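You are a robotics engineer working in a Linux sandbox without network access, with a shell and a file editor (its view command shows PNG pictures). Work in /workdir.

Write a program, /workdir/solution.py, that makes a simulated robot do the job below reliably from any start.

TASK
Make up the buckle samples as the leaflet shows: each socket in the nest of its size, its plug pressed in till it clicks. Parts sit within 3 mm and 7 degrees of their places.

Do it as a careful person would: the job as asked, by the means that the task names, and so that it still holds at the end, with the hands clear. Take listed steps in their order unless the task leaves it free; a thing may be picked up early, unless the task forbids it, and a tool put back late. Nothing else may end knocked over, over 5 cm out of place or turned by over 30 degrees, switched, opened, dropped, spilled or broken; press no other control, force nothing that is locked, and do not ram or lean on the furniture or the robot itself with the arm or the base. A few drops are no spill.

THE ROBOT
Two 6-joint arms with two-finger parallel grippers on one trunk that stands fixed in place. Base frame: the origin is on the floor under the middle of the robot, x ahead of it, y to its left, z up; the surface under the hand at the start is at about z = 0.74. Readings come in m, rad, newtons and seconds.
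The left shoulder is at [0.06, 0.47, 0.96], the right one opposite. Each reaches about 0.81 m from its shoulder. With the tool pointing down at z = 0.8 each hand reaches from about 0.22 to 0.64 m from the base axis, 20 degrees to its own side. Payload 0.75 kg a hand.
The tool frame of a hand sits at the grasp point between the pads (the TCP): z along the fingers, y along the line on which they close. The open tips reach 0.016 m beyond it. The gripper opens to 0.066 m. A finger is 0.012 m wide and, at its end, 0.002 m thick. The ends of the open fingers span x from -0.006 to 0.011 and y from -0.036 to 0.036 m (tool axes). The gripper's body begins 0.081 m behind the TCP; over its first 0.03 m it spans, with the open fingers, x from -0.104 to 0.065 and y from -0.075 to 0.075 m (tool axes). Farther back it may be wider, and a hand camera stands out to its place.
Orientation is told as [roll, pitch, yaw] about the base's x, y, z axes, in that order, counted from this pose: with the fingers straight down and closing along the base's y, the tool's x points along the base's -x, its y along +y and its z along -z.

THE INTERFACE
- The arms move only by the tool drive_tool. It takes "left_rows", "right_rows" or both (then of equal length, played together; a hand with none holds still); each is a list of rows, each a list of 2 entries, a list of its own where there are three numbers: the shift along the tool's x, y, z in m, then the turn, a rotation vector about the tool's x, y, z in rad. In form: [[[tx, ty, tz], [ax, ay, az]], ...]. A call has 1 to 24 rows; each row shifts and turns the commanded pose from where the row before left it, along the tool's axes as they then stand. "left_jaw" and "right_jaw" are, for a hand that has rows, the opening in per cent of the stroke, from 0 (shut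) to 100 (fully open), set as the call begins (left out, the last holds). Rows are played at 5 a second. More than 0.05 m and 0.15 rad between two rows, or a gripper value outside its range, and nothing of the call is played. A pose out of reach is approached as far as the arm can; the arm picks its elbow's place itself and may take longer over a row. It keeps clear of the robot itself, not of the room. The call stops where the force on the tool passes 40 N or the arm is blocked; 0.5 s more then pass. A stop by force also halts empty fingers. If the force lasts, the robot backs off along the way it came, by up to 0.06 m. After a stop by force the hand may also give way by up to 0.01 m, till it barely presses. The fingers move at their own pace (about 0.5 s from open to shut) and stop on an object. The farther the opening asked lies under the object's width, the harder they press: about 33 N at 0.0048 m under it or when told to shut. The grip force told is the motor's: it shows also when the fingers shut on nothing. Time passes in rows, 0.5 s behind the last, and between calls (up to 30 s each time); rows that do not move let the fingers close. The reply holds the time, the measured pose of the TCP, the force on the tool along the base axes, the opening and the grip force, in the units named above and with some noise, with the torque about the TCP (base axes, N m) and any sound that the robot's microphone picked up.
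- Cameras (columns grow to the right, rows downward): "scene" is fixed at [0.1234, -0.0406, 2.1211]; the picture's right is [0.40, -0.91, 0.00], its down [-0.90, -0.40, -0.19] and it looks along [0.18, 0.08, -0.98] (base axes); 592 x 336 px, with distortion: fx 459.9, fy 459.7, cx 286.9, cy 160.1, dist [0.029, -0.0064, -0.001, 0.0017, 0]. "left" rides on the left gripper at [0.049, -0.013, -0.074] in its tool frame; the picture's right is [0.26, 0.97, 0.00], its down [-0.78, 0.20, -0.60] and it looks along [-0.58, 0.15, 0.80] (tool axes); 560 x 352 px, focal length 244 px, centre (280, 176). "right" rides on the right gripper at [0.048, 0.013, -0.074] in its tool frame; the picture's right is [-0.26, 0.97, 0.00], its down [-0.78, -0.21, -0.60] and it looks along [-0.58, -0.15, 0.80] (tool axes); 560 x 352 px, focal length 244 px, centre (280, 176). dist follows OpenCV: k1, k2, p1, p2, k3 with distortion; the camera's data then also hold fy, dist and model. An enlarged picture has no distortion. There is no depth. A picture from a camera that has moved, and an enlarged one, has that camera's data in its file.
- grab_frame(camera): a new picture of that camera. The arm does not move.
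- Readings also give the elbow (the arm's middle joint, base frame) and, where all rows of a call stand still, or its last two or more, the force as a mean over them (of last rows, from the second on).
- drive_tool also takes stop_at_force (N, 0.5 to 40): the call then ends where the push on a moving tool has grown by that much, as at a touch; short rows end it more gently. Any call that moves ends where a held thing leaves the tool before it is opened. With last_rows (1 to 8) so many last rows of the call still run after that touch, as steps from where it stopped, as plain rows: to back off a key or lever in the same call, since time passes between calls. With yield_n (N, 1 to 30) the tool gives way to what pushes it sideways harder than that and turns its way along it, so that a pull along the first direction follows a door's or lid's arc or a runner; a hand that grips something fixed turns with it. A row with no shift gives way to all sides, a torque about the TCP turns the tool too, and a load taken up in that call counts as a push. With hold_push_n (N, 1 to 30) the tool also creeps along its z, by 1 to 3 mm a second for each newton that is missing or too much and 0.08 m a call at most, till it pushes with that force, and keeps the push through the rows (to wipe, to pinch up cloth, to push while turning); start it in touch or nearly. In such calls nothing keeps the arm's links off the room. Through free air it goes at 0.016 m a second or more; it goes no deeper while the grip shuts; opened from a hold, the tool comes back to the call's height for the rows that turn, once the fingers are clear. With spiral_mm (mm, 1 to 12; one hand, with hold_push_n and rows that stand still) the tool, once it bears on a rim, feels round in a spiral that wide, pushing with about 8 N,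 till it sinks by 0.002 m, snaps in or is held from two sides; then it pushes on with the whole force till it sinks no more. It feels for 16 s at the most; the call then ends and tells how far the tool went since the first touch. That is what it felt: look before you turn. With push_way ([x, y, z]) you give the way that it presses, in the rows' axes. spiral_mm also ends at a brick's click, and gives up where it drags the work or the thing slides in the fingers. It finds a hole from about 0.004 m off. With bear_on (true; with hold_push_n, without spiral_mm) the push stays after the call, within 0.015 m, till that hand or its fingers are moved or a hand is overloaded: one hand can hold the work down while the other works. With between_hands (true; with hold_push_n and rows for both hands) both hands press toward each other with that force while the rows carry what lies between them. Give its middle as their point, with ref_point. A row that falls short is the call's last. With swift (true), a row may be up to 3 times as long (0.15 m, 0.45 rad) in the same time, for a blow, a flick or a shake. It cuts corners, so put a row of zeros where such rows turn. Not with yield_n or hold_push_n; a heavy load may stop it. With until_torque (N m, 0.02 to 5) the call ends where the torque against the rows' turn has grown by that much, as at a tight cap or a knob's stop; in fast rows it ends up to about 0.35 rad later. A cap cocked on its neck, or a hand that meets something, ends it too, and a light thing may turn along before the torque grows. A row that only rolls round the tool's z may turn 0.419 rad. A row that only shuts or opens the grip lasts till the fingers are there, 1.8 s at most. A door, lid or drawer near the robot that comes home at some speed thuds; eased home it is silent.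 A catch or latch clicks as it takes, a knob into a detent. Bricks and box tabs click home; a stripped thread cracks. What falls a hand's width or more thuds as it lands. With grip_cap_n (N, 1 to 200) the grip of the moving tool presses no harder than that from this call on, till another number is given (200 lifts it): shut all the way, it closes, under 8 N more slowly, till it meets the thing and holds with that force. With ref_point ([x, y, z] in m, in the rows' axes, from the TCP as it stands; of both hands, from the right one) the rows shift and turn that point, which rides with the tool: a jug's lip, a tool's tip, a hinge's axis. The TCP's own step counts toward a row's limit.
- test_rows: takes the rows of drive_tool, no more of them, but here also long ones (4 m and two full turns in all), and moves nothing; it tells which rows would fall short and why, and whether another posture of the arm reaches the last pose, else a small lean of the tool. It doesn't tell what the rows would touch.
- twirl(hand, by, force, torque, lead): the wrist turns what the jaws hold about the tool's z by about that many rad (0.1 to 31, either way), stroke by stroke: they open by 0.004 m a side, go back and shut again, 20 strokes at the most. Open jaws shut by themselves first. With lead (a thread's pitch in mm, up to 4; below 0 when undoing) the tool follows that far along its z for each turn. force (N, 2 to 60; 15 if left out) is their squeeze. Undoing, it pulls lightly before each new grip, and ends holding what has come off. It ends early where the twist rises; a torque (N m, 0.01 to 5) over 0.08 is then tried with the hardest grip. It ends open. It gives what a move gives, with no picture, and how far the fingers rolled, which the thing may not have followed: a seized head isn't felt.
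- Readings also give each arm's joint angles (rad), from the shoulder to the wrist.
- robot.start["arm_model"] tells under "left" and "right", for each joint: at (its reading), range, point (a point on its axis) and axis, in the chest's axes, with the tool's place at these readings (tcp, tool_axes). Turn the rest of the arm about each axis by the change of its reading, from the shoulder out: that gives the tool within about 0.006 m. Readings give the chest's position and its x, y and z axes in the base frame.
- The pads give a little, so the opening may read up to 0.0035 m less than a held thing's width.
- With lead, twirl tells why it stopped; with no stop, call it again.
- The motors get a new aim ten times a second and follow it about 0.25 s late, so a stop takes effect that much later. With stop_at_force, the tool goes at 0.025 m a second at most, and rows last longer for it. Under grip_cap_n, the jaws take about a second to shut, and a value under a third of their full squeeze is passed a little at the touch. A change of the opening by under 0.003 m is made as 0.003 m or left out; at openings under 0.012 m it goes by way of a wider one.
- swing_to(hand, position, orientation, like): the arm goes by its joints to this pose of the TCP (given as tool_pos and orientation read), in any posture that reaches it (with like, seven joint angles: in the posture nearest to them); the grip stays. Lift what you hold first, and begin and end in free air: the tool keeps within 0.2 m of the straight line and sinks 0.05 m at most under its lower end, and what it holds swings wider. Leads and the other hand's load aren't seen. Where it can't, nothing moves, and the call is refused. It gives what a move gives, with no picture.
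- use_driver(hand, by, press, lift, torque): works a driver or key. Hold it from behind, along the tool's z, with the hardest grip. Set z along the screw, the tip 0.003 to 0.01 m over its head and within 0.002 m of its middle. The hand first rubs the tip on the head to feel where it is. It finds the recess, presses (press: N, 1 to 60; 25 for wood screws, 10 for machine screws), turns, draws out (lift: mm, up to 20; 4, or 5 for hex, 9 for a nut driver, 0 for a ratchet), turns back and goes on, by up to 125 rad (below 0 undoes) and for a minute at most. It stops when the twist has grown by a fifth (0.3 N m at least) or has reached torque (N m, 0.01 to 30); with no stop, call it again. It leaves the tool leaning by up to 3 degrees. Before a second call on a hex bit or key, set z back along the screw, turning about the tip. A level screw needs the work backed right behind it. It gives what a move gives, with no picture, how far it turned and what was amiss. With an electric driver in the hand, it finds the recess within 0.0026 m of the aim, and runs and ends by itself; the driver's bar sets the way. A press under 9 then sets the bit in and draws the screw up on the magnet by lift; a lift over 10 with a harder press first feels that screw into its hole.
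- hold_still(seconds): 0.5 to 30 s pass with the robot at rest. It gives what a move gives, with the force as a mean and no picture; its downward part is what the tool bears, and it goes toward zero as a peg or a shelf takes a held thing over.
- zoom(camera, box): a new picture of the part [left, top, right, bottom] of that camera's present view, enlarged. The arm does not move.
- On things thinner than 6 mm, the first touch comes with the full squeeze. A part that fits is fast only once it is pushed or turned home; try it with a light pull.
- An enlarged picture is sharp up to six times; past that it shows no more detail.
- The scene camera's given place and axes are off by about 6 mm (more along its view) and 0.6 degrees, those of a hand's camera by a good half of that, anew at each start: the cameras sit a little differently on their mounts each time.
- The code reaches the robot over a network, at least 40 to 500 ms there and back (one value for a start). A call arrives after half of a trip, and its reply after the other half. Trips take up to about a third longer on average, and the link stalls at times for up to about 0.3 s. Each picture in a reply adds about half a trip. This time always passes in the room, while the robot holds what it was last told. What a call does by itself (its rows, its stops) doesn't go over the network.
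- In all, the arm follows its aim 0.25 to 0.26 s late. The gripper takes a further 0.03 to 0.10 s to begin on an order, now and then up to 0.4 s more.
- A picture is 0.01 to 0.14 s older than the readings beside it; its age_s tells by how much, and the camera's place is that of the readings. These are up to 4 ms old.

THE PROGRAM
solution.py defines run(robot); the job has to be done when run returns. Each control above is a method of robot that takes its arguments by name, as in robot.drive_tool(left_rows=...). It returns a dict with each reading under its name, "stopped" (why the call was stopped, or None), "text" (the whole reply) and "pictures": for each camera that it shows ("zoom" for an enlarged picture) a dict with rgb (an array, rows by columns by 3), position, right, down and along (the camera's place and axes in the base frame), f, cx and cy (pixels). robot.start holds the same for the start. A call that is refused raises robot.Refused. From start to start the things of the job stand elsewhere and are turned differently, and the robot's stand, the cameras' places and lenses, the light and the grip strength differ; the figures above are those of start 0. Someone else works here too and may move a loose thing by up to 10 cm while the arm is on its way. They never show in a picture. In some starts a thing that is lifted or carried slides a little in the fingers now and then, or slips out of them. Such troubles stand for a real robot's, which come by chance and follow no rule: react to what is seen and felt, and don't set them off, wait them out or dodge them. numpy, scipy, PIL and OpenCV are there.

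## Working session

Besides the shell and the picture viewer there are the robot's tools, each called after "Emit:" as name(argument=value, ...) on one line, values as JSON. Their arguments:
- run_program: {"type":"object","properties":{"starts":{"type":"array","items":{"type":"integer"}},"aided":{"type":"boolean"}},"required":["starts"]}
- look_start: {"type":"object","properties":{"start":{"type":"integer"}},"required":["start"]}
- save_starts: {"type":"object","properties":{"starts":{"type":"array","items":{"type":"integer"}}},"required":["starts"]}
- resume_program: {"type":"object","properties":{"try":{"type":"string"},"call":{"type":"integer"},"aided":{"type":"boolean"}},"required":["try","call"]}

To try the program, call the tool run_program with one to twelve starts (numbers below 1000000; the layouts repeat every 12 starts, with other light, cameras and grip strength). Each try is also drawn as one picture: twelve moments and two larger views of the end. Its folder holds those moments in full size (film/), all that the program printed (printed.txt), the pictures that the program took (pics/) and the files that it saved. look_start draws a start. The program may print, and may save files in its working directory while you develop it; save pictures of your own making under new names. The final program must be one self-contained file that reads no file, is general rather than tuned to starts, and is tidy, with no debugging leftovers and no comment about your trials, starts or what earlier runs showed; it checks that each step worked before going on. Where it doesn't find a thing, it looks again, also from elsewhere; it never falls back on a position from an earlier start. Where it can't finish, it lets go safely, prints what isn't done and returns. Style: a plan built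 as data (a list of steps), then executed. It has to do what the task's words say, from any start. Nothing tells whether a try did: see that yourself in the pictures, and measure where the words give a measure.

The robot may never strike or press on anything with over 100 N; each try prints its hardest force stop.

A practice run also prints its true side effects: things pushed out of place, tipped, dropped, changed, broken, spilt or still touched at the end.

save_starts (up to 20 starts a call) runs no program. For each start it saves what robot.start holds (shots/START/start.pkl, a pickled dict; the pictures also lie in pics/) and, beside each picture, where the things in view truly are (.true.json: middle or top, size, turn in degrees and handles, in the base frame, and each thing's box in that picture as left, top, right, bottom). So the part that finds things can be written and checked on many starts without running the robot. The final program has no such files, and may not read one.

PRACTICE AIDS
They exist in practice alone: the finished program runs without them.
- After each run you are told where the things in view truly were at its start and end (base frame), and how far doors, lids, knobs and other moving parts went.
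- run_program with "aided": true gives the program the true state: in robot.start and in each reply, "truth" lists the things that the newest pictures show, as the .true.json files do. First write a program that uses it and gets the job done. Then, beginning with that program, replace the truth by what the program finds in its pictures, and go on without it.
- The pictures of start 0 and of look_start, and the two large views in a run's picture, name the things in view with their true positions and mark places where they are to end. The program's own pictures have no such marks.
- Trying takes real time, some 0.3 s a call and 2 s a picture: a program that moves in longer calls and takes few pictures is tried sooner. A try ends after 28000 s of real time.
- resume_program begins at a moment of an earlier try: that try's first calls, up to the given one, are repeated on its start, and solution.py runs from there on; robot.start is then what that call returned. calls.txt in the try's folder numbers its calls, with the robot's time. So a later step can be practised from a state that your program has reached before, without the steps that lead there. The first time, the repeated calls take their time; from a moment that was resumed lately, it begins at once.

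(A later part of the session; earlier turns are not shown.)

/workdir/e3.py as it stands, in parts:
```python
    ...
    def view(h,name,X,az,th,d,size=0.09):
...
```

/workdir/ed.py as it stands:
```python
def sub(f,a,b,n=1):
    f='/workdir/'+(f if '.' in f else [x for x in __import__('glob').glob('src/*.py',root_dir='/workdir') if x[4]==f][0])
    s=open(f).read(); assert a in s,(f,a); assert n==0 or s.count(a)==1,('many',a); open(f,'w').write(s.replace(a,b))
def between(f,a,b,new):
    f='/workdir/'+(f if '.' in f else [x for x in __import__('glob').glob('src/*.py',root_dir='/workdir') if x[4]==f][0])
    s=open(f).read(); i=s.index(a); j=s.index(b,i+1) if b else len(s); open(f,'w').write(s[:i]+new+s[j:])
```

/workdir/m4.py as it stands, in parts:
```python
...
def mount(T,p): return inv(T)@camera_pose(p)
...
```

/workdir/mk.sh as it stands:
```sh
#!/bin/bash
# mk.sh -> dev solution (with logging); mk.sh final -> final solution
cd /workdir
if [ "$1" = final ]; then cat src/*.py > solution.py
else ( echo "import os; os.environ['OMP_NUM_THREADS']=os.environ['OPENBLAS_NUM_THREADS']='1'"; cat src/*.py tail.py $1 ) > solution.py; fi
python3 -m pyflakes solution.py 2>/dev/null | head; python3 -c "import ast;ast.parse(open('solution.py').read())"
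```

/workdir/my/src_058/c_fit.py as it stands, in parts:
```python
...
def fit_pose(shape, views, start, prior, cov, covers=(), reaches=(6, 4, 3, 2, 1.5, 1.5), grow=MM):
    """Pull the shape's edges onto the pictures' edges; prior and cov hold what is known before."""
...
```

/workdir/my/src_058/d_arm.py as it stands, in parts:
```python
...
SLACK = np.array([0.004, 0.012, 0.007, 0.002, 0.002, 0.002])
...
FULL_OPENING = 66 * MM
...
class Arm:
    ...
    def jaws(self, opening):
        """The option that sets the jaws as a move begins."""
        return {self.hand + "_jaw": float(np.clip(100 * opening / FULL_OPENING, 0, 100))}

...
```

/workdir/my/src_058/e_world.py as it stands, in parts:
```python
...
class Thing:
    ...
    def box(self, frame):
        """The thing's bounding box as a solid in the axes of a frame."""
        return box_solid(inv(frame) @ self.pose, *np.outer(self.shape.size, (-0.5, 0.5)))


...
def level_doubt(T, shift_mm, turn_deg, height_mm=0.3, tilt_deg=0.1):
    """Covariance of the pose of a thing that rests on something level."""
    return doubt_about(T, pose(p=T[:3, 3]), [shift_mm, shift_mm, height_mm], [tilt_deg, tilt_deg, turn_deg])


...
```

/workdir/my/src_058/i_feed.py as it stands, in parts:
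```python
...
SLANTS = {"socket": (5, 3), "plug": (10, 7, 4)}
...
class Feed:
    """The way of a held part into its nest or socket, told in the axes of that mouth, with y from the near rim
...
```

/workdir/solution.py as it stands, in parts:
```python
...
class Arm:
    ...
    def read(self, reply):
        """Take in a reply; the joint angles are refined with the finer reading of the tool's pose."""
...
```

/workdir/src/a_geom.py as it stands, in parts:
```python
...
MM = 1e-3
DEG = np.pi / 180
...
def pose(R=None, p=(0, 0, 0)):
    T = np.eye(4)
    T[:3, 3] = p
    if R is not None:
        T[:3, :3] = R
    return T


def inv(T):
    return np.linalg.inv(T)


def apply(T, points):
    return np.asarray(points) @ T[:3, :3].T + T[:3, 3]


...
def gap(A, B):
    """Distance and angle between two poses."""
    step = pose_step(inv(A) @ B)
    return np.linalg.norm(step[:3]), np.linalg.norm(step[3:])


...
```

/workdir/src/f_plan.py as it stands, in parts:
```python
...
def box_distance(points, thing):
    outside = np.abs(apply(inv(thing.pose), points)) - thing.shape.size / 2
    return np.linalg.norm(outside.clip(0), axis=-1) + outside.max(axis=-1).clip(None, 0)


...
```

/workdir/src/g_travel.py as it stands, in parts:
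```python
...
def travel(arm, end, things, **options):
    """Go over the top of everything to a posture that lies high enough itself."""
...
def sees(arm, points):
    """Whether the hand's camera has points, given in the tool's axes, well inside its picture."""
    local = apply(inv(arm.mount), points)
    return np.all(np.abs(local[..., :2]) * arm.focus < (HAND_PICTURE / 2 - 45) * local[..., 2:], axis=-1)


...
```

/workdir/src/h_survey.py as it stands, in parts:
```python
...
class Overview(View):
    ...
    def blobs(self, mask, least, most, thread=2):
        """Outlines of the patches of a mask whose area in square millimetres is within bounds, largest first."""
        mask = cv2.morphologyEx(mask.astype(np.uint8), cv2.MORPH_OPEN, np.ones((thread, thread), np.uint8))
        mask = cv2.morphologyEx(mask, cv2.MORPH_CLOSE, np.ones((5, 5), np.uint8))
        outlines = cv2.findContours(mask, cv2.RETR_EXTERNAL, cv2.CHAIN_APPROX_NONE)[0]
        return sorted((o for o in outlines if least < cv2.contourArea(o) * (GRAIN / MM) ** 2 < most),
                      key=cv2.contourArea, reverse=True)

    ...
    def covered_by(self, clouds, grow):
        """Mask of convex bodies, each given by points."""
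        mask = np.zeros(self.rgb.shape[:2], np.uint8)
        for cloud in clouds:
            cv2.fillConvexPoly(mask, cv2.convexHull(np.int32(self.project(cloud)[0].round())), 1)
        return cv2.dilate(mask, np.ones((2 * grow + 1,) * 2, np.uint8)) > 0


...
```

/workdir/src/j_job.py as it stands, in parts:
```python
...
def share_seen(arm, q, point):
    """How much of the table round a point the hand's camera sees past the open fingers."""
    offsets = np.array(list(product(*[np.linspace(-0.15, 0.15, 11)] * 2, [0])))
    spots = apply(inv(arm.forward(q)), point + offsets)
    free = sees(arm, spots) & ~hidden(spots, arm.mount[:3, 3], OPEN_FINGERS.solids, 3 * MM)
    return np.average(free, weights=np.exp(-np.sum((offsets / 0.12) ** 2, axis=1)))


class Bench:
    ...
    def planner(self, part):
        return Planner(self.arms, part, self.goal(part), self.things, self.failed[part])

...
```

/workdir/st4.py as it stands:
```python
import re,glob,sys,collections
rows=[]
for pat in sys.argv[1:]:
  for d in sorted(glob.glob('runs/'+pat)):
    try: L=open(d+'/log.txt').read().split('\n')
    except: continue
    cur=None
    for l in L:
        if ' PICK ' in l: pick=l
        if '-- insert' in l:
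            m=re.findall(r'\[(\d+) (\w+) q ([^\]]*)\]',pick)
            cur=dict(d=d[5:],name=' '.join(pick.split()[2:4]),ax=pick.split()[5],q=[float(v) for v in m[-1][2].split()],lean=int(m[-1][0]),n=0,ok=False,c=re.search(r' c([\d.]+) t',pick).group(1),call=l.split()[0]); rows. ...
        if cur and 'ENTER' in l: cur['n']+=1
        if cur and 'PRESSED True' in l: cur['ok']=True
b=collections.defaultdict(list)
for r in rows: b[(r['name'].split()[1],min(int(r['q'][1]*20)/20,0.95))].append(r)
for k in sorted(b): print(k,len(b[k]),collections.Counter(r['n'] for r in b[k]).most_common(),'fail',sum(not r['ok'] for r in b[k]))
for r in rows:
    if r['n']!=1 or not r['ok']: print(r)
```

View /workdir/runs/068_start37/film.png

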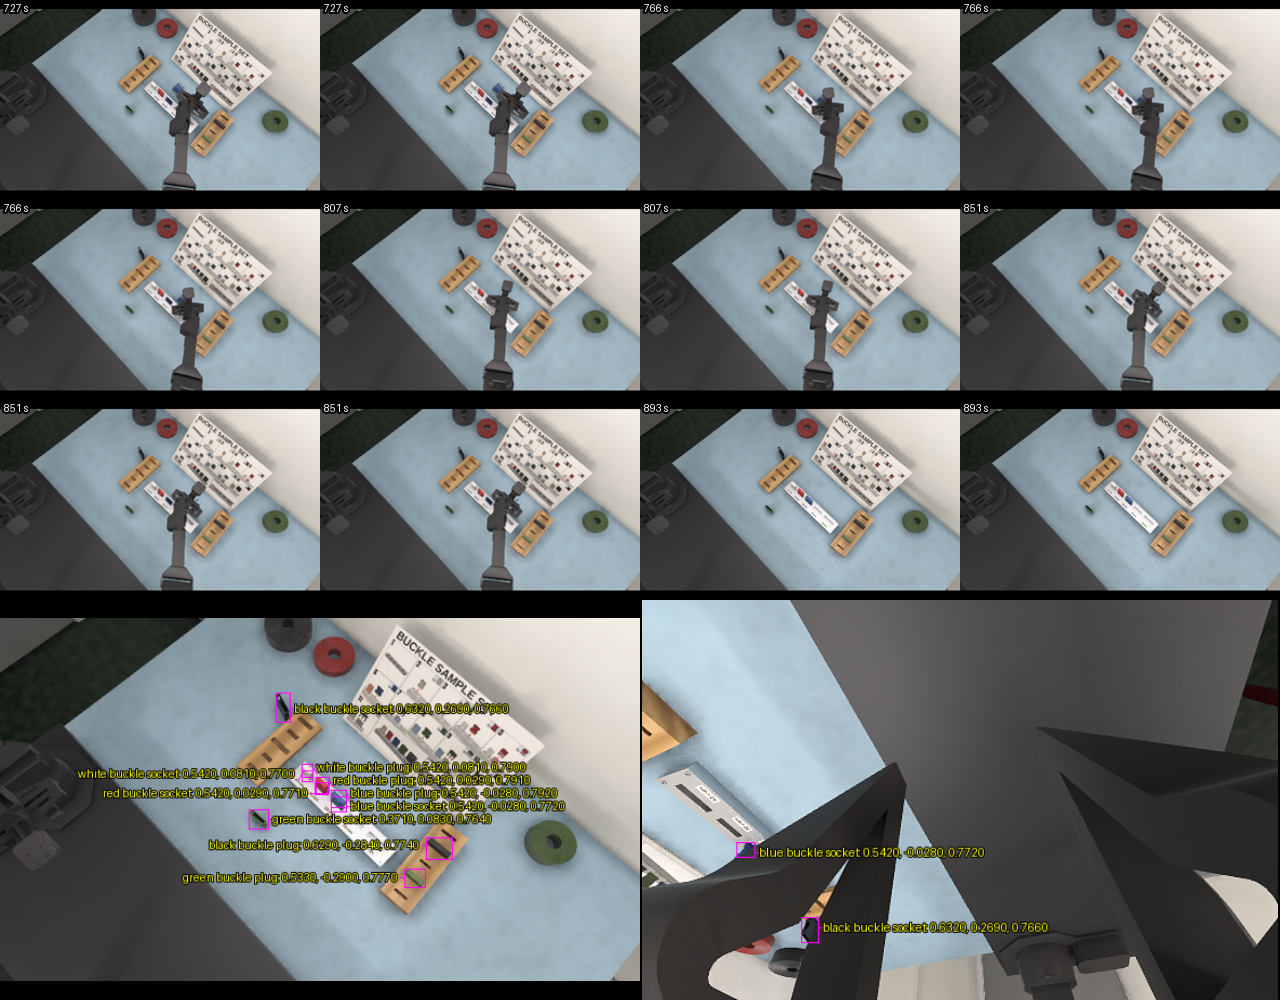

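```bash
cd /workdir; cp -r src my/src_068; awk 'length>120 {print FILENAME":"FNR": "$0}' src/*.py; ./mk.sh final; python3 -m pyflakes solution.py; python3 - <<'E'
import ast,re
s=open('/workdir/solution.py').read()
t=ast.parse(s)
names=set()
for n in ast.walk(t):
    if isinstance(n,(ast.FunctionDef,ast.ClassDef)): names.add(n.name)
for n in t.body:
    if isinstance(n,ast.Assign):
        for x in ast.walk(n.targets[0]):
            if isinstance(x,ast.Name): names.add(x.id)
    if isinstance(n,(ast.Import,ast.ImportFrom)):
        for a in n.names: names.add(a.asname or a.name)
for n in sorted(names):
    c=len(re.findall(r'\b'+n+r'\b',s))
    if c<2: print('unused',n)
E
```

```text
src/d_arm.py:143:             told = np.where(sure, middle + way * SLACK, np.clip(self.command, middle - 1.3 * SLACK, middle + 1.3 * SLACK))
src/e_world.py:103:     fits = [fit_pose(fingers, [view], pose(p=arm.mount[:3, 2] * depth), np.eye(4), doubt, (), (24, 16, 10, 6, 4, 3, 2, 1.5))
src/f_plan.py:112:     spots = [((0, y, z - 13), 8, 0.0), ((0, y, z - 6), 8, 0.3), ((x - 6, y, z - 8), 0, 0.6), ((6 - x, y, z - 8), 0, 0.6),
src/g_travel.py:91:             found.append((distance + 0.1 * angle + (not sees(arm, apply(inv(T), point))) + 0.3 * max(0, 0.4 - q[:, 4].min())
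src/h_survey.py:182:     cv2.drawContours(patch, view.blobs(view.masks["white"] & ~view.covered_by([fixture.corners], 4), 6000, np.inf, 5)[:1],
src/i_feed.py:91:     feeds = [Feed(arm, planner.goal, way_round, turn, slant * DEG) for turn in (0, np.pi) for slant in SLANTS[part.kind]]
src/j_job.py:107:                 travel(arm, max(postures, key=lambda q: share_seen(arm, q, point)), self.things, **arm.jaws(FULL_OPENING))
src/j_job.py:117:             if holder.pose is None and all(other.pose is None or gap(other.pose, fit.pose)[0] > 0.07 for other in self.holders):
src/j_job.py:164:             solids = solids + [thing.box(arm.tool) for thing in self.things if thing not in (target, self.leaflet, self.trunk)
src/j_job.py:246:         """Look for a part, choose a pick and carry it out; it is chosen anew if the part lies otherwise than it seemed."""
src/j_job.py:443:                     fixture.doubt = level_doubt(T, 25, 4) if number else level_doubt(T, 10 / steepness ** 2, 0.7 / steepness)
unused run
python3.13: No module named pyflakes
```

```bash
cd /workdir; python3 - <<'E'
from ed import *
sub('d','''            told = np.where(sure, middle + way * SLACK, np.clip(self.command, middle - 1.3 * SLACK, middle + 1.3 * SLACK))
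''','''            possible = np.clip(self.command, middle - 1.3 * SLACK, middle + 1.3 * SLACK)
            told = np.where(sure, middle + way * SLACK, possible)
''')
sub('e','''    fits = [fit_pose(fingers, [view], pose(p=arm.mount[:3, 2] * depth), np.eye(4), doubt, (), (24, 16, 10, 6, 4, 3, 2, 1.5))
            for depth in (-8 * MM, 0, 8 * MM)]
''','''    guesses = [pose(p=arm.mount[:3, 2] * depth) for depth in (-8 * MM, 0, 8 * MM)]
    fits = [fit_pose(fingers, [view], T, np.eye(4), doubt, (), (24, 16, 10, 6, 4, 3, 2, 1.5)) for T in guesses]
''')
sub('f','''    spots = [((0, y, z - 13), 8, 0.0), ((0, y, z - 6), 8, 0.3), ((x - 6, y, z - 8), 0, 0.6), ((6 - x, y, z - 8), 0, 0.6),
''','''    spots = [((0, y, z - 13), 8, 0.0), ((0, y, z - 6), 8, 0.3),
             ((x - 6, y, z - 8), 0, 0.6), ((6 - x, y, z - 8), 0, 0.6),
''')
sub('g','''            found.append((distance + 0.1 * angle + (not sees(arm, apply(inv(T), point))) + 0.3 * max(0, 0.4 - q[:, 4].min())
                          + 0.3 * max(0, 0.75 - q[0, 2]), way))
''','''            stretch = max(0, 0.4 - q[:, 4].min()) + max(0, 0.75 - q[0, 2])
            found.append((distance + 0.1 * angle + 0.3 * stretch + (not sees(arm, apply(inv(T), point))), way))
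''')
sub('h','''    cv2.drawContours(patch, view.blobs(view.masks["white"] & ~view.covered_by([fixture.corners], 4), 6000, np.inf, 5)[:1],
                     -1, 1, cv2.FILLED)
''','''    white = view.masks["white"] & ~view.covered_by([fixture.corners], 4)
    cv2.drawContours(patch, view.blobs(white, 6000, np.inf, 5)[:1], -1, 1, cv2.FILLED)
''')
sub('i','''    feeds = [Feed(arm, planner.goal, way_round, turn, slant * DEG) for turn in (0, np.pi) for slant in SLANTS[part.kind]]
''','''    feeds = [Feed(arm, planner.goal, way_round, turn, slant * DEG)
             for turn, slant in product((0, np.pi), SLANTS[part.kind])]
''')
sub('j','''                travel(arm, max(postures, key=lambda q: share_seen(arm, q, point)), self.things, **arm.jaws(FULL_OPENING))
''','''                best = max(postures, key=lambda q: share_seen(arm, q, point))
                travel(arm, best, self.things, **arm.jaws(FULL_OPENING))
''')
sub('j','''            if holder.pose is None and all(other.pose is None or gap(other.pose, fit.pose)[0] > 0.07 for other in self.holders):
                holder.pose = fit.pose
''','''            taken = any(other.pose is not None and gap(other.pose, fit.pose)[0] <= 0.07 for other in self.holders)
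            if holder.pose is None and not taken:
                holder.pose = fit.pose
''')
sub('j','''            solids = solids + [thing.box(arm.tool) for thing in self.things if thing not in (target, self.leaflet, self.trunk)
                               and box_distance(thing.centre, target) < 0.06 + thing.shape.size.max() / 2
                               and (target is not self.fixture or thing.kind != "holder")]
''','''            ignored = [target, self.leaflet, self.trunk] + (self.holders if target is self.fixture else [])
            solids = solids + [thing.box(arm.tool) for thing in self.things if thing not in ignored
                               and box_distance(thing.centre, target) < 0.06 + thing.shape.size.max() / 2]
''')
sub('j','''        """Look for a part, choose a pick and carry it out; it is chosen anew if the part lies otherwise than it seemed."""
''','''        """Look for a part, choose a pick and carry it out.
        The pick is chosen anew if the part lies otherwise than it seemed."""
''')
sub('j','''                    fixture.doubt = level_doubt(T, 25, 4) if number else level_doubt(T, 10 / steepness ** 2, 0.7 / steepness)
''','''                    errors = (25, 4) if number else (10 / steepness ** 2, 0.7 / steepness)
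                    fixture.doubt = level_doubt(T, *errors)
''')
E
awk 'length>120 {print FILENAME":"FNR": "$0}' src/*.py; ./mk.sh
```

```text
(no output)
```

Emit:
run_program(starts=[212,213,214,215,216,217,218,219,220,221,222,223])

```text
start 212: the program ran to its end; ended at 905 s after 597 calls; force stops 0; side effects: none; picture: runs/069_start212/film.png
truly, at the start (base frame, m): white buckle socket middle [0.442, 0.211, 0.76], turned -57.0 degrees; red buckle socket middle [0.317, 0.389, 0.761], turned -161.0 degrees; blue buckle socket middle [0.656, 0.212, 0.762], turned -163.0 degrees; green buckle socket middle [0.649, 0.491, 0.764], turned -88.0 degrees; black buckle socket middle [0.316, 0.16, 0.766], turned -41.0 degrees; white buckle plug middle [0.476, 0.282, 0.745], turned 141.0 degrees; red buckle plug middle [0.363, 0.045, 0.746], turned 124.0 degrees; blue buckle plug middle [0.648, -0.018, 0.778], turned -67.0 degrees; green buckle plug middle [0.515, -0.074, 0.777], turned -67.0 degrees; black buckle plug middle [0.604, -0.037, 0.774], turned -67.0 degrees; socket holder middle [0.529, 0.429, 0.748], turned -71.0 degrees
truly, at the end (base frame, m): white buckle socket middle [0.542, 0.331, 0.77], turned -90.0 degrees; red buckle socket middle [0.542, 0.279, 0.771], turned 90.0 degrees; blue buckle socket middle [0.542, 0.222, 0.772], turned 90.0 degrees; green buckle socket middle [0.542, 0.157, 0.774], turned 90.0 degrees; black buckle socket middle [0.542, 0.084, 0.776], turned -90.0 degrees; white buckle plug middle [0.542, 0.331, 0.79], turned 90.0 degrees; red buckle plug middle [0.542, 0.279, 0.791], turned 90.0 degrees; blue buckle plug middle [0.542, 0.222, 0.792], turned -90.0 degrees; green buckle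 plug middle [0.542, 0.157, 0.793], turned -90.0 degrees; black buckle plug middle [0.542, 0.084, 0.796], turned -90.0 degrees
All five buckles are made up.

start 213: the program ran to its end; ended at 908 s after 554 calls; force stops 0; side effects: none; picture: runs/069_start213/film.png
truly, at the start (base frame, m): white buckle socket middle [0.476, 0.266, 0.76], turned 179.0 degrees; red buckle socket middle [0.597, 0.3, 0.761], turned 127.0 degrees; blue buckle socket middle [0.358, 0.261, 0.762], turned 176.0 degrees; green buckle socket middle [0.408, 0.143, 0.764], turned -155.0 degrees; black buckle socket middle [0.593, 0.098, 0.766], turned -87.0 degrees; white buckle plug middle [0.45, -0.174, 0.745], turned -60.0 degrees; red buckle plug middle [0.432, -0.094, 0.746], turned -103.0 degrees; blue buckle plug middle [0.641, -0.369, 0.778], turned -119.0 degrees; green buckle plug middle [0.515, -0.3, 0.777], turned -119.0 degrees; black buckle plug middle [0.599, -0.346, 0.774], turned -119.0 degrees; socket holder middle [0.551, 0.195, 0.748], turned -90.0 degrees
truly, at the end (base frame, m): white buckle socket middle [0.542, 0.081, 0.77], turned -90.0 degrees; red buckle socket middle [0.542, 0.03, 0.771], turned 90.0 degrees; blue buckle socket middle [0.542, -0.028, 0.772], turned -90.0 degrees; green buckle socket middle [0.542, -0.092, 0.774], turned -90.0 degrees; black buckle socket middle [0.542, -0.165, 0.776], turned -90.0 degrees; white buckle plug middle [0.542, 0.081, 0.79], turned 90.0 degrees; red buckle plug middle [0.542, 0.03, 0.791], turned 90.0 degrees; blue buckle plug middle [0.542, -0.028, 0.792], turned -90.0 degrees; green buckle plug middle [0.542, -0.092, 0.793], turned -90.0 degrees; black buckle plug middle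 [0.542, -0.165, 0.796], turned -90.0 degrees
All five buckles are made up.

start 214: the program ran to its end; ended at 875 s after 519 calls; force stops 0; side effects: none; picture: runs/069_start214/film.png
truly, at the start (base frame, m): white buckle socket middle [0.427, -0.109, 0.76], turned 36.0 degrees; red buckle socket middle [0.348, 0.151, 0.761], turned -126.0 degrees; blue buckle socket middle [0.454, 0.091, 0.762], turned -60.0 degrees; green buckle socket middle [0.29, 0.151, 0.764], turned -110.0 degrees; black buckle socket middle [0.628, -0.13, 0.766], turned 4.0 degrees; white buckle plug middle [0.498, -0.231, 0.745], turned -91.0 degrees; red buckle plug middle [0.387, -0.218, 0.746], turned 34.0 degrees; blue buckle plug middle [0.61, -0.351, 0.778], turned -101.0 degrees; green buckle plug middle [0.468, -0.323, 0.777], turned -101.0 degrees; black buckle plug middle [0.563, -0.342, 0.774], turned -101.0 degrees; socket holder middle [0.551, 0.195, 0.748], turned -90.0 degrees; plug holder middle [0.515, -0.332, 0.758], turned -101.0 degrees
truly, at the end (base frame, m): white buckle socket middle [0.542, 0.081, 0.77], turned 90.0 degrees; red buckle socket middle [0.542, 0.029, 0.771], turned 90.0 degrees; blue buckle socket middle [0.542, -0.029, 0.772], turned -90.0 degrees; green buckle socket middle [0.542, -0.093, 0.774], turned -90.0 degrees; black buckle socket middle [0.542, -0.166, 0.776], turned 90.0 degrees; white buckle plug middle [0.542, 0.081, 0.79], turned 90.0 degrees; red buckle plug middle [0.542, 0.029, 0.791], turned 90.0 degrees; blue buckle plug middle [0.542, -0.029, 0.792], turned -90.0 degrees; green buckle plug middle [0.542, -0.093, 0.793], turned -90.0 degrees; black buckle plug middle [0.542, -0.166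, 0.796], turned -90.0 degrees
All five buckles are made up.

start 215: the program ran to its end; ended at 960 s after 570 calls; force stops 0; side effects: none; picture: runs/069_start215/film.png
truly, at the start (base frame, m): white buckle socket middle [0.309, 0.193, 0.76], turned 27.0 degrees; red buckle socket middle [0.401, 0.06, 0.761], turned -25.0 degrees; blue buckle socket middle [0.447, -0.023, 0.762], turned 112.0 degrees; green buckle socket middle [0.657, 0.1, 0.764], turned 96.0 degrees; black buckle socket middle [0.447, 0.156, 0.766], turned -166.0 degrees; white buckle plug middle [0.389, -0.117, 0.745], turned -157.0 degrees; red buckle plug middle [0.515, -0.275, 0.746], turned -84.0 degrees; blue buckle plug middle [0.683, -0.159, 0.778], turned -82.0 degrees; green buckle plug middle [0.54, -0.18, 0.777], turned -82.0 degrees; black buckle plug middle [0.635, -0.166, 0.774], turned -82.0 degrees; plug holder middle [0.588, -0.173, 0.758], turned -82.0 degrees
truly, at the end (base frame, m): white buckle socket middle [0.542, 0.181, 0.77], turned 90.0 degrees; red buckle socket middle [0.542, 0.129, 0.771], turned -90.0 degrees; blue buckle socket middle [0.542, 0.072, 0.772], turned 89.0 degrees; green buckle socket middle [0.542, 0.007, 0.774], turned -90.0 degrees; black buckle socket middle [0.542, -0.066, 0.776], turned 90.0 degrees; white buckle plug middle [0.542, 0.181, 0.79], turned 90.0 degrees; red buckle plug middle [0.542, 0.129, 0.791], turned 90.0 degrees; blue buckle plug middle [0.542, 0.072, 0.792], turned -91.0 degrees; green buckle plug middle [0.542, 0.007, 0.793], turned -91.0 degrees; black buckle plug middle [0.542, -0.066, 0.796], turned -90.0 degrees
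All five buckles are made up.

start 216: the program ran to its end; ended at 907 s after 569 calls; force stops 0; side effects: none; picture: runs/069_start216/film.png
truly, at the start (base frame, m): white buckle socket middle [0.469, 0.38, 0.76], turned -75.0 degrees; red buckle socket middle [0.351, -0.051, 0.761], turned 15.0 degrees; blue buckle socket middle [0.432, 0.101, 0.762], turned 35.0 degrees; green buckle socket middle [0.416, -0.035, 0.764], turned -74.0 degrees; black buckle socket middle [0.622, -0.068, 0.766], turned 150.0 degrees; white buckle plug middle [0.587, 0.053, 0.745], turned 9.0 degrees; red buckle plug middle [0.294, -0.113, 0.746], turned 38.0 degrees; blue buckle plug middle [0.498, -0.265, 0.778], turned -113.0 degrees; green buckle plug middle [0.366, -0.208, 0.777], turned -113.0 degrees; black buckle plug middle [0.454, -0.246, 0.774], turned -113.0 degrees; plug holder middle [0.41, -0.227, 0.758], turned -113.0 degrees; socket holder middle [0.551, 0.245, 0.748], turned -90.0 degrees
truly, at the end (base frame, m): white buckle socket middle [0.542, 0.131, 0.77], turned -90.0 degrees; red buckle socket middle [0.542, 0.079, 0.771], turned -91.0 degrees; blue buckle socket middle [0.542, 0.021, 0.772], turned 89.0 degrees; green buckle socket middle [0.542, -0.043, 0.774], turned -90.0 degrees; black buckle socket middle [0.542, -0.115, 0.776], turned 90.0 degrees; white buckle plug middle [0.542, 0.131, 0.79], turned 89.0 degrees; red buckle plug middle [0.542, 0.079, 0.791], turned 89.0 degrees; blue buckle plug middle [0.542, 0.021, 0.792], turned -91.0 degrees; green buckle plug middle [0.542, -0.043, 0.793], turned -90.0 degrees; black buckle plug middle [0.542, -0.115, 0.796], turned -90.0 degrees
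All five buckles are made up.

start 217: the program ran to its end; ended at 894 s after 585 calls; force stops 0; side effects: none; picture: runs/069_start217/film.png
truly, at the start (base frame, m): white buckle socket middle [0.572, 0.309, 0.76], turned 37.0 degrees; red buckle socket middle [0.651, -0.044, 0.761], turned -126.0 degrees; blue buckle socket middle [0.417, 0.047, 0.762], turned 42.0 degrees; green buckle socket middle [0.371, 0.083, 0.764], turned -86.0 degrees; black buckle socket middle [0.632, 0.269, 0.766], turned 72.0 degrees; white buckle plug middle [0.396, -0.315, 0.745], turned 134.0 degrees; red buckle plug middle [0.477, -0.071, 0.746], turned -5.0 degrees; blue buckle plug middle [0.677, -0.281, 0.778], turned -86.0 degrees; green buckle plug middle [0.533, -0.29, 0.777], turned -86.0 degrees; black buckle plug middle [0.629, -0.284, 0.774], turned -86.0 degrees; socket holder middle [0.551, 0.195, 0.748], turned -90.0 degrees; plug holder middle [0.581, -0.287, 0.758], turned -86.0 degrees
truly, at the end (base frame, m): white buckle socket middle [0.542, 0.081, 0.77], turned 90.0 degrees; red buckle socket middle [0.542, 0.029, 0.771], turned 90.0 degrees; blue buckle socket middle [0.542, -0.028, 0.772], turned 90.0 degrees; green buckle socket middle [0.542, -0.092, 0.774], turned -90.0 degrees; black buckle socket middle [0.542, -0.166, 0.776], turned 90.0 degrees; white buckle plug middle [0.542, 0.081, 0.79], turned 90.0 degrees; red buckle plug middle [0.542, 0.029, 0.791], turned 90.0 degrees; blue buckle plug middle [0.542, -0.028, 0.792], turned -90.0 degrees; green buckle plug middle [0.542, -0.092, 0.793], turned -90.0 degrees; black buckle plug middle [0.542, -0.166, 0.796], turned -90.0 degrees
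All five buckles are made up.

start 218: the program ran to its end; ended at 1185 s after 713 calls; force stops 0; side effects: none; picture: runs/069_start218/film.png
truly, at the start (base frame, m): white buckle socket middle [0.607, 0.077, 0.76], turned -16.0 degrees; red buckle socket middle [0.388, 0.151, 0.761], turned -53.0 degrees; blue buckle socket middle [0.458, 0.097, 0.762], turned -90.0 degrees; green buckle socket middle [0.643, 0.026, 0.764], turned -9.0 degrees; black buckle socket middle [0.329, 0.273, 0.766], turned 25.0 degrees; white buckle plug middle [0.706, -0.212, 0.745], turned -85.0 degrees; red buckle plug middle [0.354, -0.006, 0.746], turned 29.0 degrees; blue buckle plug middle [0.561, -0.257, 0.778], turned -74.0 degrees; green buckle plug middle [0.422, -0.295, 0.777], turned -74.0 degrees; black buckle plug middle [0.514, -0.27, 0.774], turned -74.0 degrees; plug holder middle [0.468, -0.282, 0.758], turned -74.0 degrees; socket holder middle [0.551, 0.245, 0.748], turned -90.0 degrees
truly, at the end (base frame, m): white buckle socket middle [0.542, 0.131, 0.77], turned -91.0 degrees; red buckle socket middle [0.542, 0.08, 0.771], turned 89.0 degrees; blue buckle socket middle [0.542, 0.021, 0.772], turned -90.0 degrees; green buckle socket middle [0.542, -0.042, 0.774], turned 90.0 degrees; black buckle socket middle [0.542, -0.116, 0.776], turned -90.0 degrees; white buckle plug middle [0.542, 0.131, 0.79], turned 89.0 degrees; red buckle plug middle [0.542, 0.08, 0.791], turned 88.0 degrees; blue buckle plug middle [0.542, 0.021, 0.792], turned -90.0 degrees; green buckle plug middle [0.542, -0.042, 0.793], turned -90.0 degrees; black buckle plug middle [0.542, -0.116, 0.796], turned -90.0 degrees
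Setback at the red plug into its socket: the right hand did not get round the red plug.
Setback at the red plug into its socket: the red plug is not where it seemed to be.
All five buckles are made up.

start 219: the program ran to its end; ended at 928 s after 662 calls; force stops 0; side effects: none; picture: runs/069_start219/film.png
truly, at the start (base frame, m): white buckle socket middle [0.43, -0.018, 0.76], turned 54.0 degrees; red buckle socket middle [0.438, 0.13, 0.761], turned 158.0 degrees; blue buckle socket middle [0.506, 0.359, 0.762], turned 36.0 degrees; green buckle socket middle [0.29, 0.099, 0.764], turned 148.0 degrees; black buckle socket middle [0.63, 0.147, 0.766], turned -64.0 degrees; white buckle plug middle [0.621, -0.03, 0.745], turned -165.0 degrees; red buckle plug middle [0.41, -0.256, 0.746], turned 179.0 degrees; blue buckle plug middle [0.661, -0.274, 0.778], turned -102.0 degrees; green buckle plug middle [0.52, -0.243, 0.777], turned -102.0 degrees; black buckle plug middle [0.614, -0.263, 0.774], turned -102.0 degrees; plug holder middle [0.567, -0.253, 0.758], turned -102.0 degrees
truly, at the end (base frame, m): white buckle socket middle [0.542, 0.131, 0.77], turned 90.0 degrees; red buckle socket middle [0.542, 0.079, 0.771], turned 90.0 degrees; blue buckle socket middle [0.542, 0.022, 0.772], turned 90.0 degrees; green buckle socket middle [0.542, -0.043, 0.774], turned -90.0 degrees; black buckle socket middle [0.542, -0.116, 0.776], turned -90.0 degrees; white buckle plug middle [0.542, 0.131, 0.79], turned 90.0 degrees; red buckle plug middle [0.542, 0.079, 0.791], turned 90.0 degrees; blue buckle plug middle [0.542, 0.022, 0.792], turned -90.0 degrees; green buckle plug middle [0.542, -0.043, 0.793], turned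 -90.0 degrees; black buckle plug middle [0.542, -0.116, 0.796], turned -90.0 degrees
All five buckles are made up.

start 220: the program ran to its end; ended at 827 s after 506 calls; force stops 0; side effects: none; picture: runs/069_start220/film.png
truly, at the start (base frame, m): white buckle socket middle [0.609, 0.065, 0.76], turned -110.0 degrees; red buckle socket middle [0.377, 0.191, 0.761], turned -99.0 degrees; blue buckle socket middle [0.51, 0.368, 0.762], turned -158.0 degrees; green buckle socket middle [0.617, -0.029, 0.764], turned -41.0 degrees; black buckle socket middle [0.472, -0.004, 0.766], turned 112.0 degrees; white buckle plug middle [0.483, -0.102, 0.745], turned 175.0 degrees; red buckle plug middle [0.463, -0.361, 0.746], turned -88.0 degrees; blue buckle plug middle [0.589, -0.244, 0.778], turned -77.0 degrees; green buckle plug middle [0.449, -0.278, 0.777], turned -77.0 degrees; black buckle plug middle [0.542, -0.255, 0.774], turned -77.0 degrees; plug holder middle [0.495, -0.267, 0.758], turned -77.0 degrees
truly, at the end (base frame, m): white buckle socket middle [0.542, 0.131, 0.77], turned -90.0 degrees; red buckle socket middle [0.542, 0.079, 0.771], turned -90.0 degrees; blue buckle socket middle [0.542, 0.021, 0.772], turned -91.0 degrees; green buckle socket middle [0.542, -0.042, 0.774], turned -90.0 degrees; black buckle socket middle [0.542, -0.116, 0.776], turned 90.0 degrees; white buckle plug middle [0.542, 0.131, 0.79], turned 90.0 degrees; red buckle plug middle [0.542, 0.079, 0.791], turned -90.0 degrees; blue buckle plug middle [0.542, 0.021, 0.792], turned -90.0 degrees; green buckle plug middle [0.542, -0.042, 0.793], turned 90.0 degrees; black buckle plug middle [0.542, -0.116, 0.796], turned -90.0 degrees
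All five buckles are made up.

start 221: the program ran to its end; ended at 1043 s after 619 calls; force stops 0; side effects: none; picture: runs/069_start221/film.png
truly, at the start (base frame, m): white buckle socket middle [0.445, -0.025, 0.76], turned 40.0 degrees; red buckle socket middle [0.638, 0.007, 0.761], turned -44.0 degrees; blue buckle socket middle [0.344, 0.075, 0.762], turned 176.0 degrees; green buckle socket middle [0.613, 0.09, 0.764], turned 107.0 degrees; black buckle socket middle [0.287, 0.212, 0.766], turned -26.0 degrees; white buckle plug middle [0.491, -0.271, 0.745], turned 85.0 degrees; red buckle plug middle [0.422, 0.107, 0.746], turned 121.0 degrees; blue buckle plug middle [0.66, -0.174, 0.778], turned -90.0 degrees; green buckle plug middle [0.516, -0.174, 0.777], turned -90.0 degrees; black buckle plug middle [0.612, -0.174, 0.774], turned -90.0 degrees; socket holder middle [0.551, 0.295, 0.748], turned -90.0 degrees
truly, at the end (base frame, m): white buckle socket middle [0.542, 0.181, 0.77], turned 90.0 degrees; red buckle socket middle [0.542, 0.13, 0.771], turned -91.0 degrees; blue buckle socket middle [0.542, 0.072, 0.772], turned 90.0 degrees; green buckle socket middle [0.542, 0.008, 0.774], turned -90.0 degrees; black buckle socket middle [0.542, -0.066, 0.776], turned -90.0 degrees; white buckle plug middle [0.542, 0.181, 0.79], turned 90.0 degrees; red buckle plug middle [0.542, 0.13, 0.791], turned 89.0 degrees; blue buckle plug middle [0.542, 0.072, 0.792], turned -90.0 degrees; green buckle plug middle [0.542, 0.008, 0.793], turned -91.0 degrees; black buckle plug middle [0.542, -0.066, 0.796], turned -90.0 degrees
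All five buckles are made up.

start 222: the program ran to its end; ended at 984 s after 655 calls; force stops 0; side effects: none; picture: runs/069_start222/film.png
truly, at the start (base frame, m): white buckle socket middle [0.61, 0.13, 0.76], turned 150.0 degrees; red buckle socket middle [0.671, 0.15, 0.761], turned 143.0 degrees; blue buckle socket middle [0.463, 0.028, 0.762], turned -54.0 degrees; green buckle socket middle [0.37, 0.273, 0.764], turned 132.0 degrees; black buckle socket middle [0.352, 0.129, 0.766], turned 31.0 degrees; white buckle plug middle [0.383, -0.27, 0.745], turned 10.0 degrees; red buckle plug middle [0.431, -0.096, 0.746], turned -7.0 degrees; blue buckle plug middle [0.645, -0.193, 0.778], turned -65.0 degrees; green buckle plug middle [0.515, -0.255, 0.777], turned -65.0 degrees; black buckle plug middle [0.602, -0.214, 0.774], turned -65.0 degrees; socket holder middle [0.551, 0.245, 0.748], turned -90.0 degrees
truly, at the end (base frame, m): white buckle socket middle [0.542, 0.131, 0.77], turned 90.0 degrees; red buckle socket middle [0.542, 0.079, 0.771], turned 90.0 degrees; blue buckle socket middle [0.542, 0.022, 0.772], turned -90.0 degrees; green buckle socket middle [0.542, -0.043, 0.774], turned 89.0 degrees; black buckle socket middle [0.542, -0.116, 0.776], turned 90.0 degrees; white buckle plug middle [0.542, 0.131, 0.79], turned 90.0 degrees; red buckle plug middle [0.542, 0.079, 0.791], turned 90.0 degrees; blue buckle plug middle [0.542, 0.022, 0.792], turned -90.0 degrees; green buckle plug middle [0.542, -0.043, 0.793], turned -91.0 degrees; black buckle plug middle [0.542, -0.116, 0.796], turned -90.0 degrees
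Setback at the blue plug into its socket: the blue plug is not where it seemed to be.
All five buckles are made up.

start 223: the program ran to its end; ended at 1007 s after 591 calls; force stops 0; side effects: none; picture: runs/069_start223/film.png
truly, at the start (base frame, m): white buckle socket middle [0.374, 0.113, 0.76], turned 83.0 degrees; red buckle socket middle [0.663, 0.412, 0.761], turned -76.0 degrees; blue buckle socket middle [0.452, 0.398, 0.762], turned -11.0 degrees; green buckle socket middle [0.455, 0.205, 0.764], turned 30.0 degrees; black buckle socket middle [0.404, 0.055, 0.766], turned -151.0 degrees; white buckle plug middle [0.636, -0.057, 0.745], turned 74.0 degrees; red buckle plug middle [0.425, -0.102, 0.746], turned -31.0 degrees; blue buckle plug middle [0.633, -0.223, 0.778], turned -88.0 degrees; green buckle plug middle [0.489, -0.227, 0.777], turned -88.0 degrees; black buckle plug middle [0.585, -0.224, 0.774], turned -88.0 degrees; socket holder middle [0.551, 0.295, 0.748], turned -90.0 degrees
truly, at the end (base frame, m): white buckle socket middle [0.542, 0.181, 0.77], turned 90.0 degrees; red buckle socket middle [0.542, 0.13, 0.771], turned -91.0 degrees; blue buckle socket middle [0.542, 0.072, 0.772], turned 90.0 degrees; green buckle socket middle [0.542, 0.007, 0.774], turned 90.0 degrees; black buckle socket middle [0.542, -0.066, 0.776], turned -90.0 degrees; white buckle plug middle [0.542, 0.181, 0.79], turned 90.0 degrees; red buckle plug middle [0.542, 0.13, 0.791], turned 89.0 degrees; blue buckle plug middle [0.542, 0.072, 0.792], turned -91.0 degrees; green buckle plug middle [0.542, 0.007, 0.793], turned -90.0 degrees; black buckle plug middle [0.542, -0.066, 0.796], turned -90.0 degrees
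Setback at the white plug into its socket: the white plug is not where it seemed to be.
All five buckles are made up.
```

```bash
cd /workdir; cp -r src my/src_069; grep -n -B22 -A26 "did not get round" runs/069_start218/log.txt | grep -v forced | cut -c1-200 | head -90; python3 st4.py 069 2>&1 | tail -20
```

```text
135-c236    v72 see_held search red socket 0.78 293 [-0.0 -0.0 0.0 | 0.0 -0.0 -0.0]
136-c237    v73 see search fixture 0.81 187 [0.1 0.2 -0.0 | 0.0 -0.0 0.1]
137-c240   home_in [-0.4 -0.5 0.5 | 0.0 0.1 0.0]
139-c241   ENTER True slant 5
142-c244   PRESSED True
143-c244 -- let_go real 527 cpu 71
144-c245   jaws 18.0 -> 18.0, 0 N
145-c246 -- confirm real 529 cpu 71
146-c247    v74 see search fixture 0.82 298 [-0.2 0.3 -0.2 | 0.1 0.1 0.0]
147-c248    v75 see search red socket 0.79 215 [0.4 0.0 -1.0 | -0.1 0.3 0.1]
148-c248 -- seat red plug real 531 cpu 71
149-c248 -- seat red socket real 531 cpu 71
150-c259 v76 stock t4.2 missing [] eye [ 0.25 -0.3   1.74]
151-c259 PICK red plug right E skew0 op+12 [5 hi q 0.98 1.01 -0.08 1.20 -1.04] fetch c4.2 t0.0 at [ 0.356 -0.004  0.746] up 1
152-c261    v77 see search red plug 0.82 523 [-0.9 -1.3 -0.8 | -0.2 -0.4 -0.1]
153-c261 -- take real 565 cpu 78
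154-c263    v78 see search red plug 0.83 531 [-0.0 -0.2 0.1 | -0.4 0.0 0.2]
155-c266   home_in [0.7 0.7 0.4 | 0.0 0.2 0.0]
156-c271   home_in [0.3 -2.8 -3.9 | 0.5 -0.1 0.0]
157:c271 !! take Setback the right hand did not get round the red plug
158:c271 !! move Setback the right hand did not get round the red plug
159:c271 !! seat Setback the right hand did not get round the red plug
160-c271 -- recover real 571 cpu 78
161-c271 -- let_go real 571 cpu 78
162-c272   jaws 54.8 -> 54.8, 0 N
163-c273 -- seat red plug real 572 cpu 78
164-c273 -- seat red socket real 572 cpu 78
165-c283 v79 stock t4.4 missing [] eye [ 0.25 -0.3   1.74]
166-c283 PICK red plug left E skew0 op+12 [0 lo q 1.06 0.84 -0.00 1.24 0.04] fetch c4.3 t0.0 at [ 0.356 -0.004  0.746] up 1
167-c286    v80 see search red plug 0.76 550 [-0.1 0.5 1.2 | -0.1 -0.4 0.0]
168-c286 -- take real 607 cpu 86
169-c288    v81 see search red plug 0.75 548 [-0.7 0.1 0.1 | -0.1 -0.0 0.0]
170-c291   home_in [0.1 -0.8 -0.8 | 0.1 0.0 0.1]
171-c295   home_in [0.1 0.5 0.5 | -0.1 0.1 0.1]
172-c296   jaws 0.0 -> 33.8, 32 N
173-c298    v82 see_held fit red plug 0.77 512 [0.1 -0.1 0.2 | -0.0 -0.1 0.0]
174-c298    v83 see_held search red plug 0.77 512 [0.1 -0.1 0.2 | -0.1 -0.1 0.1]
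175-c298 -- set_down real 621 cpu 87
176-c302    v84 see_held fit red plug 0.78 513 [0.1 -0.3 -0.1 | -0.7 0.0 0.2]
177-c302    v85 see_held search red plug 0.78 512 [0.1 -0.3 -0.1 | -0.7 0.1 0.4]
178-c304 -- let_go real 635 cpu 88
179-c305   jaws 47.8 -> 47.8, 0 N
180-c316 v86 stock t3.7 missing [] eye [ 0.25 -0.3   1.74]
181-c316 PICK red plug left E skew0 op+12 [35 lo q 1.11 0.86 -0.55 1.47 2.15] [55 hi q 0.84 1.42 1.39 0.72 1.18] c1.2 t0.0 at [ 0.3   -0.001  0.746] up 1
182-c319    v87 see search red plug 0.85 525 [0.2 0.1 -1.6 | -0.2 0.1 -0.1]
183-c319 -- take real 661 cpu 94
184-c321    v88 see search red plug 0.06 487 [-2.6 -1.9 5.7 | -0.1 0.4 -0.1]
185-c321 !! take Setback the red plug is not where it seemed to be
```

```bash
cd /workdir; for d in runs/069_start*; do echo "$d enterF $(grep -c 'ENTER False' $d/log.txt) pressF $(grep -c 'PRESSED False' $d/log.txt) snaps $(grep -c 'HEARD.*snap' $d/log.txt) other: $(grep 'HEARD' $d/log.txt | grep -v snap | cut -c1-80 | tr '\n' ';') stop: $(grep STOPPED $d/log.txt | cut -c1-100) slides $(grep -c -- '-- slide' $d/log.txt) setdown $(grep -c -- '-- set_down' $d/log.txt)"; done; cat st4.py
```

```text
runs/069_start212 enterF 0 pressF 0 snaps 5 other:  stop:  slides 1 setdown 3
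runs/069_start213 enterF 0 pressF 0 snaps 5 other:  stop:  slides 0 setdown 3
runs/069_start214 enterF 0 pressF 0 snaps 5 other:  stop:  slides 0 setdown 3
runs/069_start215 enterF 0 pressF 0 snaps 5 other:  stop:  slides 0 setdown 4
runs/069_start216 enterF 0 pressF 0 snaps 5 other:  stop:  slides 1 setdown 2
runs/069_start217 enterF 0 pressF 0 snaps 5 other:  stop:  slides 1 setdown 4
runs/069_start218 enterF 1 pressF 0 snaps 5 other:  stop:  slides 0 setdown 5
runs/069_start219 enterF 0 pressF 0 snaps 5 other:  stop:  slides 2 setdown 4
runs/069_start220 enterF 0 pressF 0 snaps 5 other:  stop:  slides 1 setdown 2
runs/069_start221 enterF 1 pressF 0 snaps 5 other:  stop:  slides 0 setdown 5
runs/069_start222 enterF 0 pressF 0 snaps 5 other:  stop:  slides 2 setdown 4
runs/069_start223 enterF 0 pressF 0 snaps 5 other:  stop:  slides 1 setdown 3
import re,glob,sys,collections
rows=[]
for pat in sys.argv[1:]:
  for d in sorted(glob.glob('runs/'+pat)):
    try: L=open(d+'/log.txt').read().split('\n')
    except: continue
    cur=None
    for l in L:
        if ' PICK ' in l: pick=l
        if '-- insert' in l:
            m=re.findall(r'\[(\d+) (\w+) q ([^\]]*)\]',pick)
            cur=dict(d=d[5:],name=' '.join(pick.split()[2:4]),ax=pick.split()[5],q=[float(v) for v in m[-1][2].split()],lean=int(m[-1][0]),n=0,ok=False,c=re.search(r' c([\d.]+) t',pick).group(1),call=l.split()[0]); rows.append(cur)
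        if cur and 'ENTER' in l: cur['n']+=1
        if cur and 'PRESSED True' in l: cur['ok']=True
b=collections.defaultdict(list)
for r in rows: b[(r['name'].split()[1],min(int(r['q'][1]*20)/20,0.95))].append(r)
for k in sorted(b): print(k,len(b[k]),collections.Counter(r['n'] for r in b[k]).most_common(),'fail',sum(not r['ok'] for r in b[k]))
for r in rows:
    if r['n']!=1 or not r['ok']: print(r)
```

```bash
cd /workdir; sed -n 185,200p runs/069_start218/log.txt | cut -c1-200; grep -E "^c(26[0-9]|27[0-3]) " runs/069_start218/trace.txt; python3 sh.py 069_start218 3 77 78 80 87 88 89; cat sh.py
```

```text
c321 !! take Setback the red plug is not where it seemed to be
c321 !! move Setback the red plug is not where it seemed to be
c321 !! seat Setback the red plug is not where it seemed to be
c321 -- recover real 664 cpu 94
c321 -- let_go real 664 cpu 94
c322   jaws 54.8 -> 54.8, 0 N
c323 -- seat red plug real 665 cpu 94
c323 -- seat red socket real 665 cpu 94
c334 v89 stock t3.9 missing [] eye [ 0.25 -0.3   1.74]
c334 PICK red plug left E skew0 op+12 [0 lo q 1.02 0.91 -0.00 1.21 1.93] fetch c5.2 t0.0 at [ 0.348 -0.015  0.746] up 1
c336    v90 see search red plug 0.82 543 [-0.1 0.1 -0.7 | -0.2 0.6 -0.1]
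c336 -- take real 695 cpu 101
c338    v91 see search red plug 0.82 531 [-0.1 0.0 -0.5 | -0.2 -0.3 -0.0]
c342   home_in [-1.3 -0.6 2.1 | 0.3 -0.4 -0.2]
c347   home_in [-0.1 -0.4 2.1 | -0.2 -0.0 0.1]
c348   jaws 0.0 -> 33.8, 33 N
c260 r 23 q 1.011 0.850 0.929 -0.070 1.426 -1.080 p 0.362 -0.015 0.852 F -6 -8 0 w 65.8
c262 r 9 q 1.011 0.951 1.004 -0.073 1.269 -1.066 p 0.359 -0.019 0.775 F -5 -10 3 w 46.8
c264 r 3 q 1.011 0.963 0.991 -0.075 1.257 -1.066 p 0.362 -0.016 0.771 F -4 -7 3 w 46.8
c265 r 2 q 1.014 0.960 1.000 -0.086 1.246 -1.059 p 0.362 -0.016 0.771 F 9 13 -4 w 46.8
c266 r 2 q 1.014 0.958 1.011 -0.084 1.246 -1.056 p 0.360 -0.018 0.769 F 3 5 0 w 46.8
c267 r 4 q 1.014 0.976 1.004 -0.080 1.229 -1.058 p 0.360 -0.015 0.761 F -6 -10 4 w 46.8
c268 r 2 q 1.014 0.976 1.025 -0.084 1.208 -1.058 p 0.360 -0.018 0.756 F 2 5 2 w 46.8
c269 r 2 q 1.014 0.976 1.011 -0.079 1.222 -1.058 p 0.360 -0.017 0.759 F -5 -6 1 w 46.8
c270 r 2 q 1.011 0.976 1.005 -0.079 1.225 -1.058 p 0.362 -0.016 0.761 F -5 -9 2 w 46.8
c271 r 2 q 1.011 0.976 1.002 -0.086 1.227 -1.058 p 0.363 -0.017 0.761 F 2 2 2 w 46.8
c272 r 3 q 1.011 0.976 1.004 -0.084 1.227 -1.058 p 0.363 -0.017 0.761 F 2 3 1 w 54.8
c273 r 7 q 1.012 0.929 0.969 -0.082 1.307 -1.059 p 0.364 -0.014 0.797 F 2 1 -5 w 54.8
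import sys,glob,cv2,numpy as np
run,cols=sys.argv[1],int(sys.argv[2]); W=int(1500/cols); ims=[]
for i in sys.argv[3:]:
    f=sorted(glob.glob(f'runs/{run}/v{int(i):03d}_*.jpg'))[0] if i.isdigit() else f'runs/{run}/'+i
    im=cv2.imread(f); im=cv2.resize(im,(W,int(W*im.shape[0]/im.shape[1])),interpolation=cv2.INTER_AREA if W<im.shape[1] else cv2.INTER_CUBIC); cv2.putText(im,i,(4,16),0,.55,(0,0,255),2); ims.append(im)
H=max(i.shape[0] for i in ims); ims=[np.pad(i,((0,H-i.shape[0]),(0,0),(0,0))) for i in ims]
while len(ims)%cols: ims.append(ims[0]*0)
cv2.imwrite('my/a.png',np.vstack([np.hstack(ims[i:i+cols]) for i in range(0,len(ims),cols)]))
```

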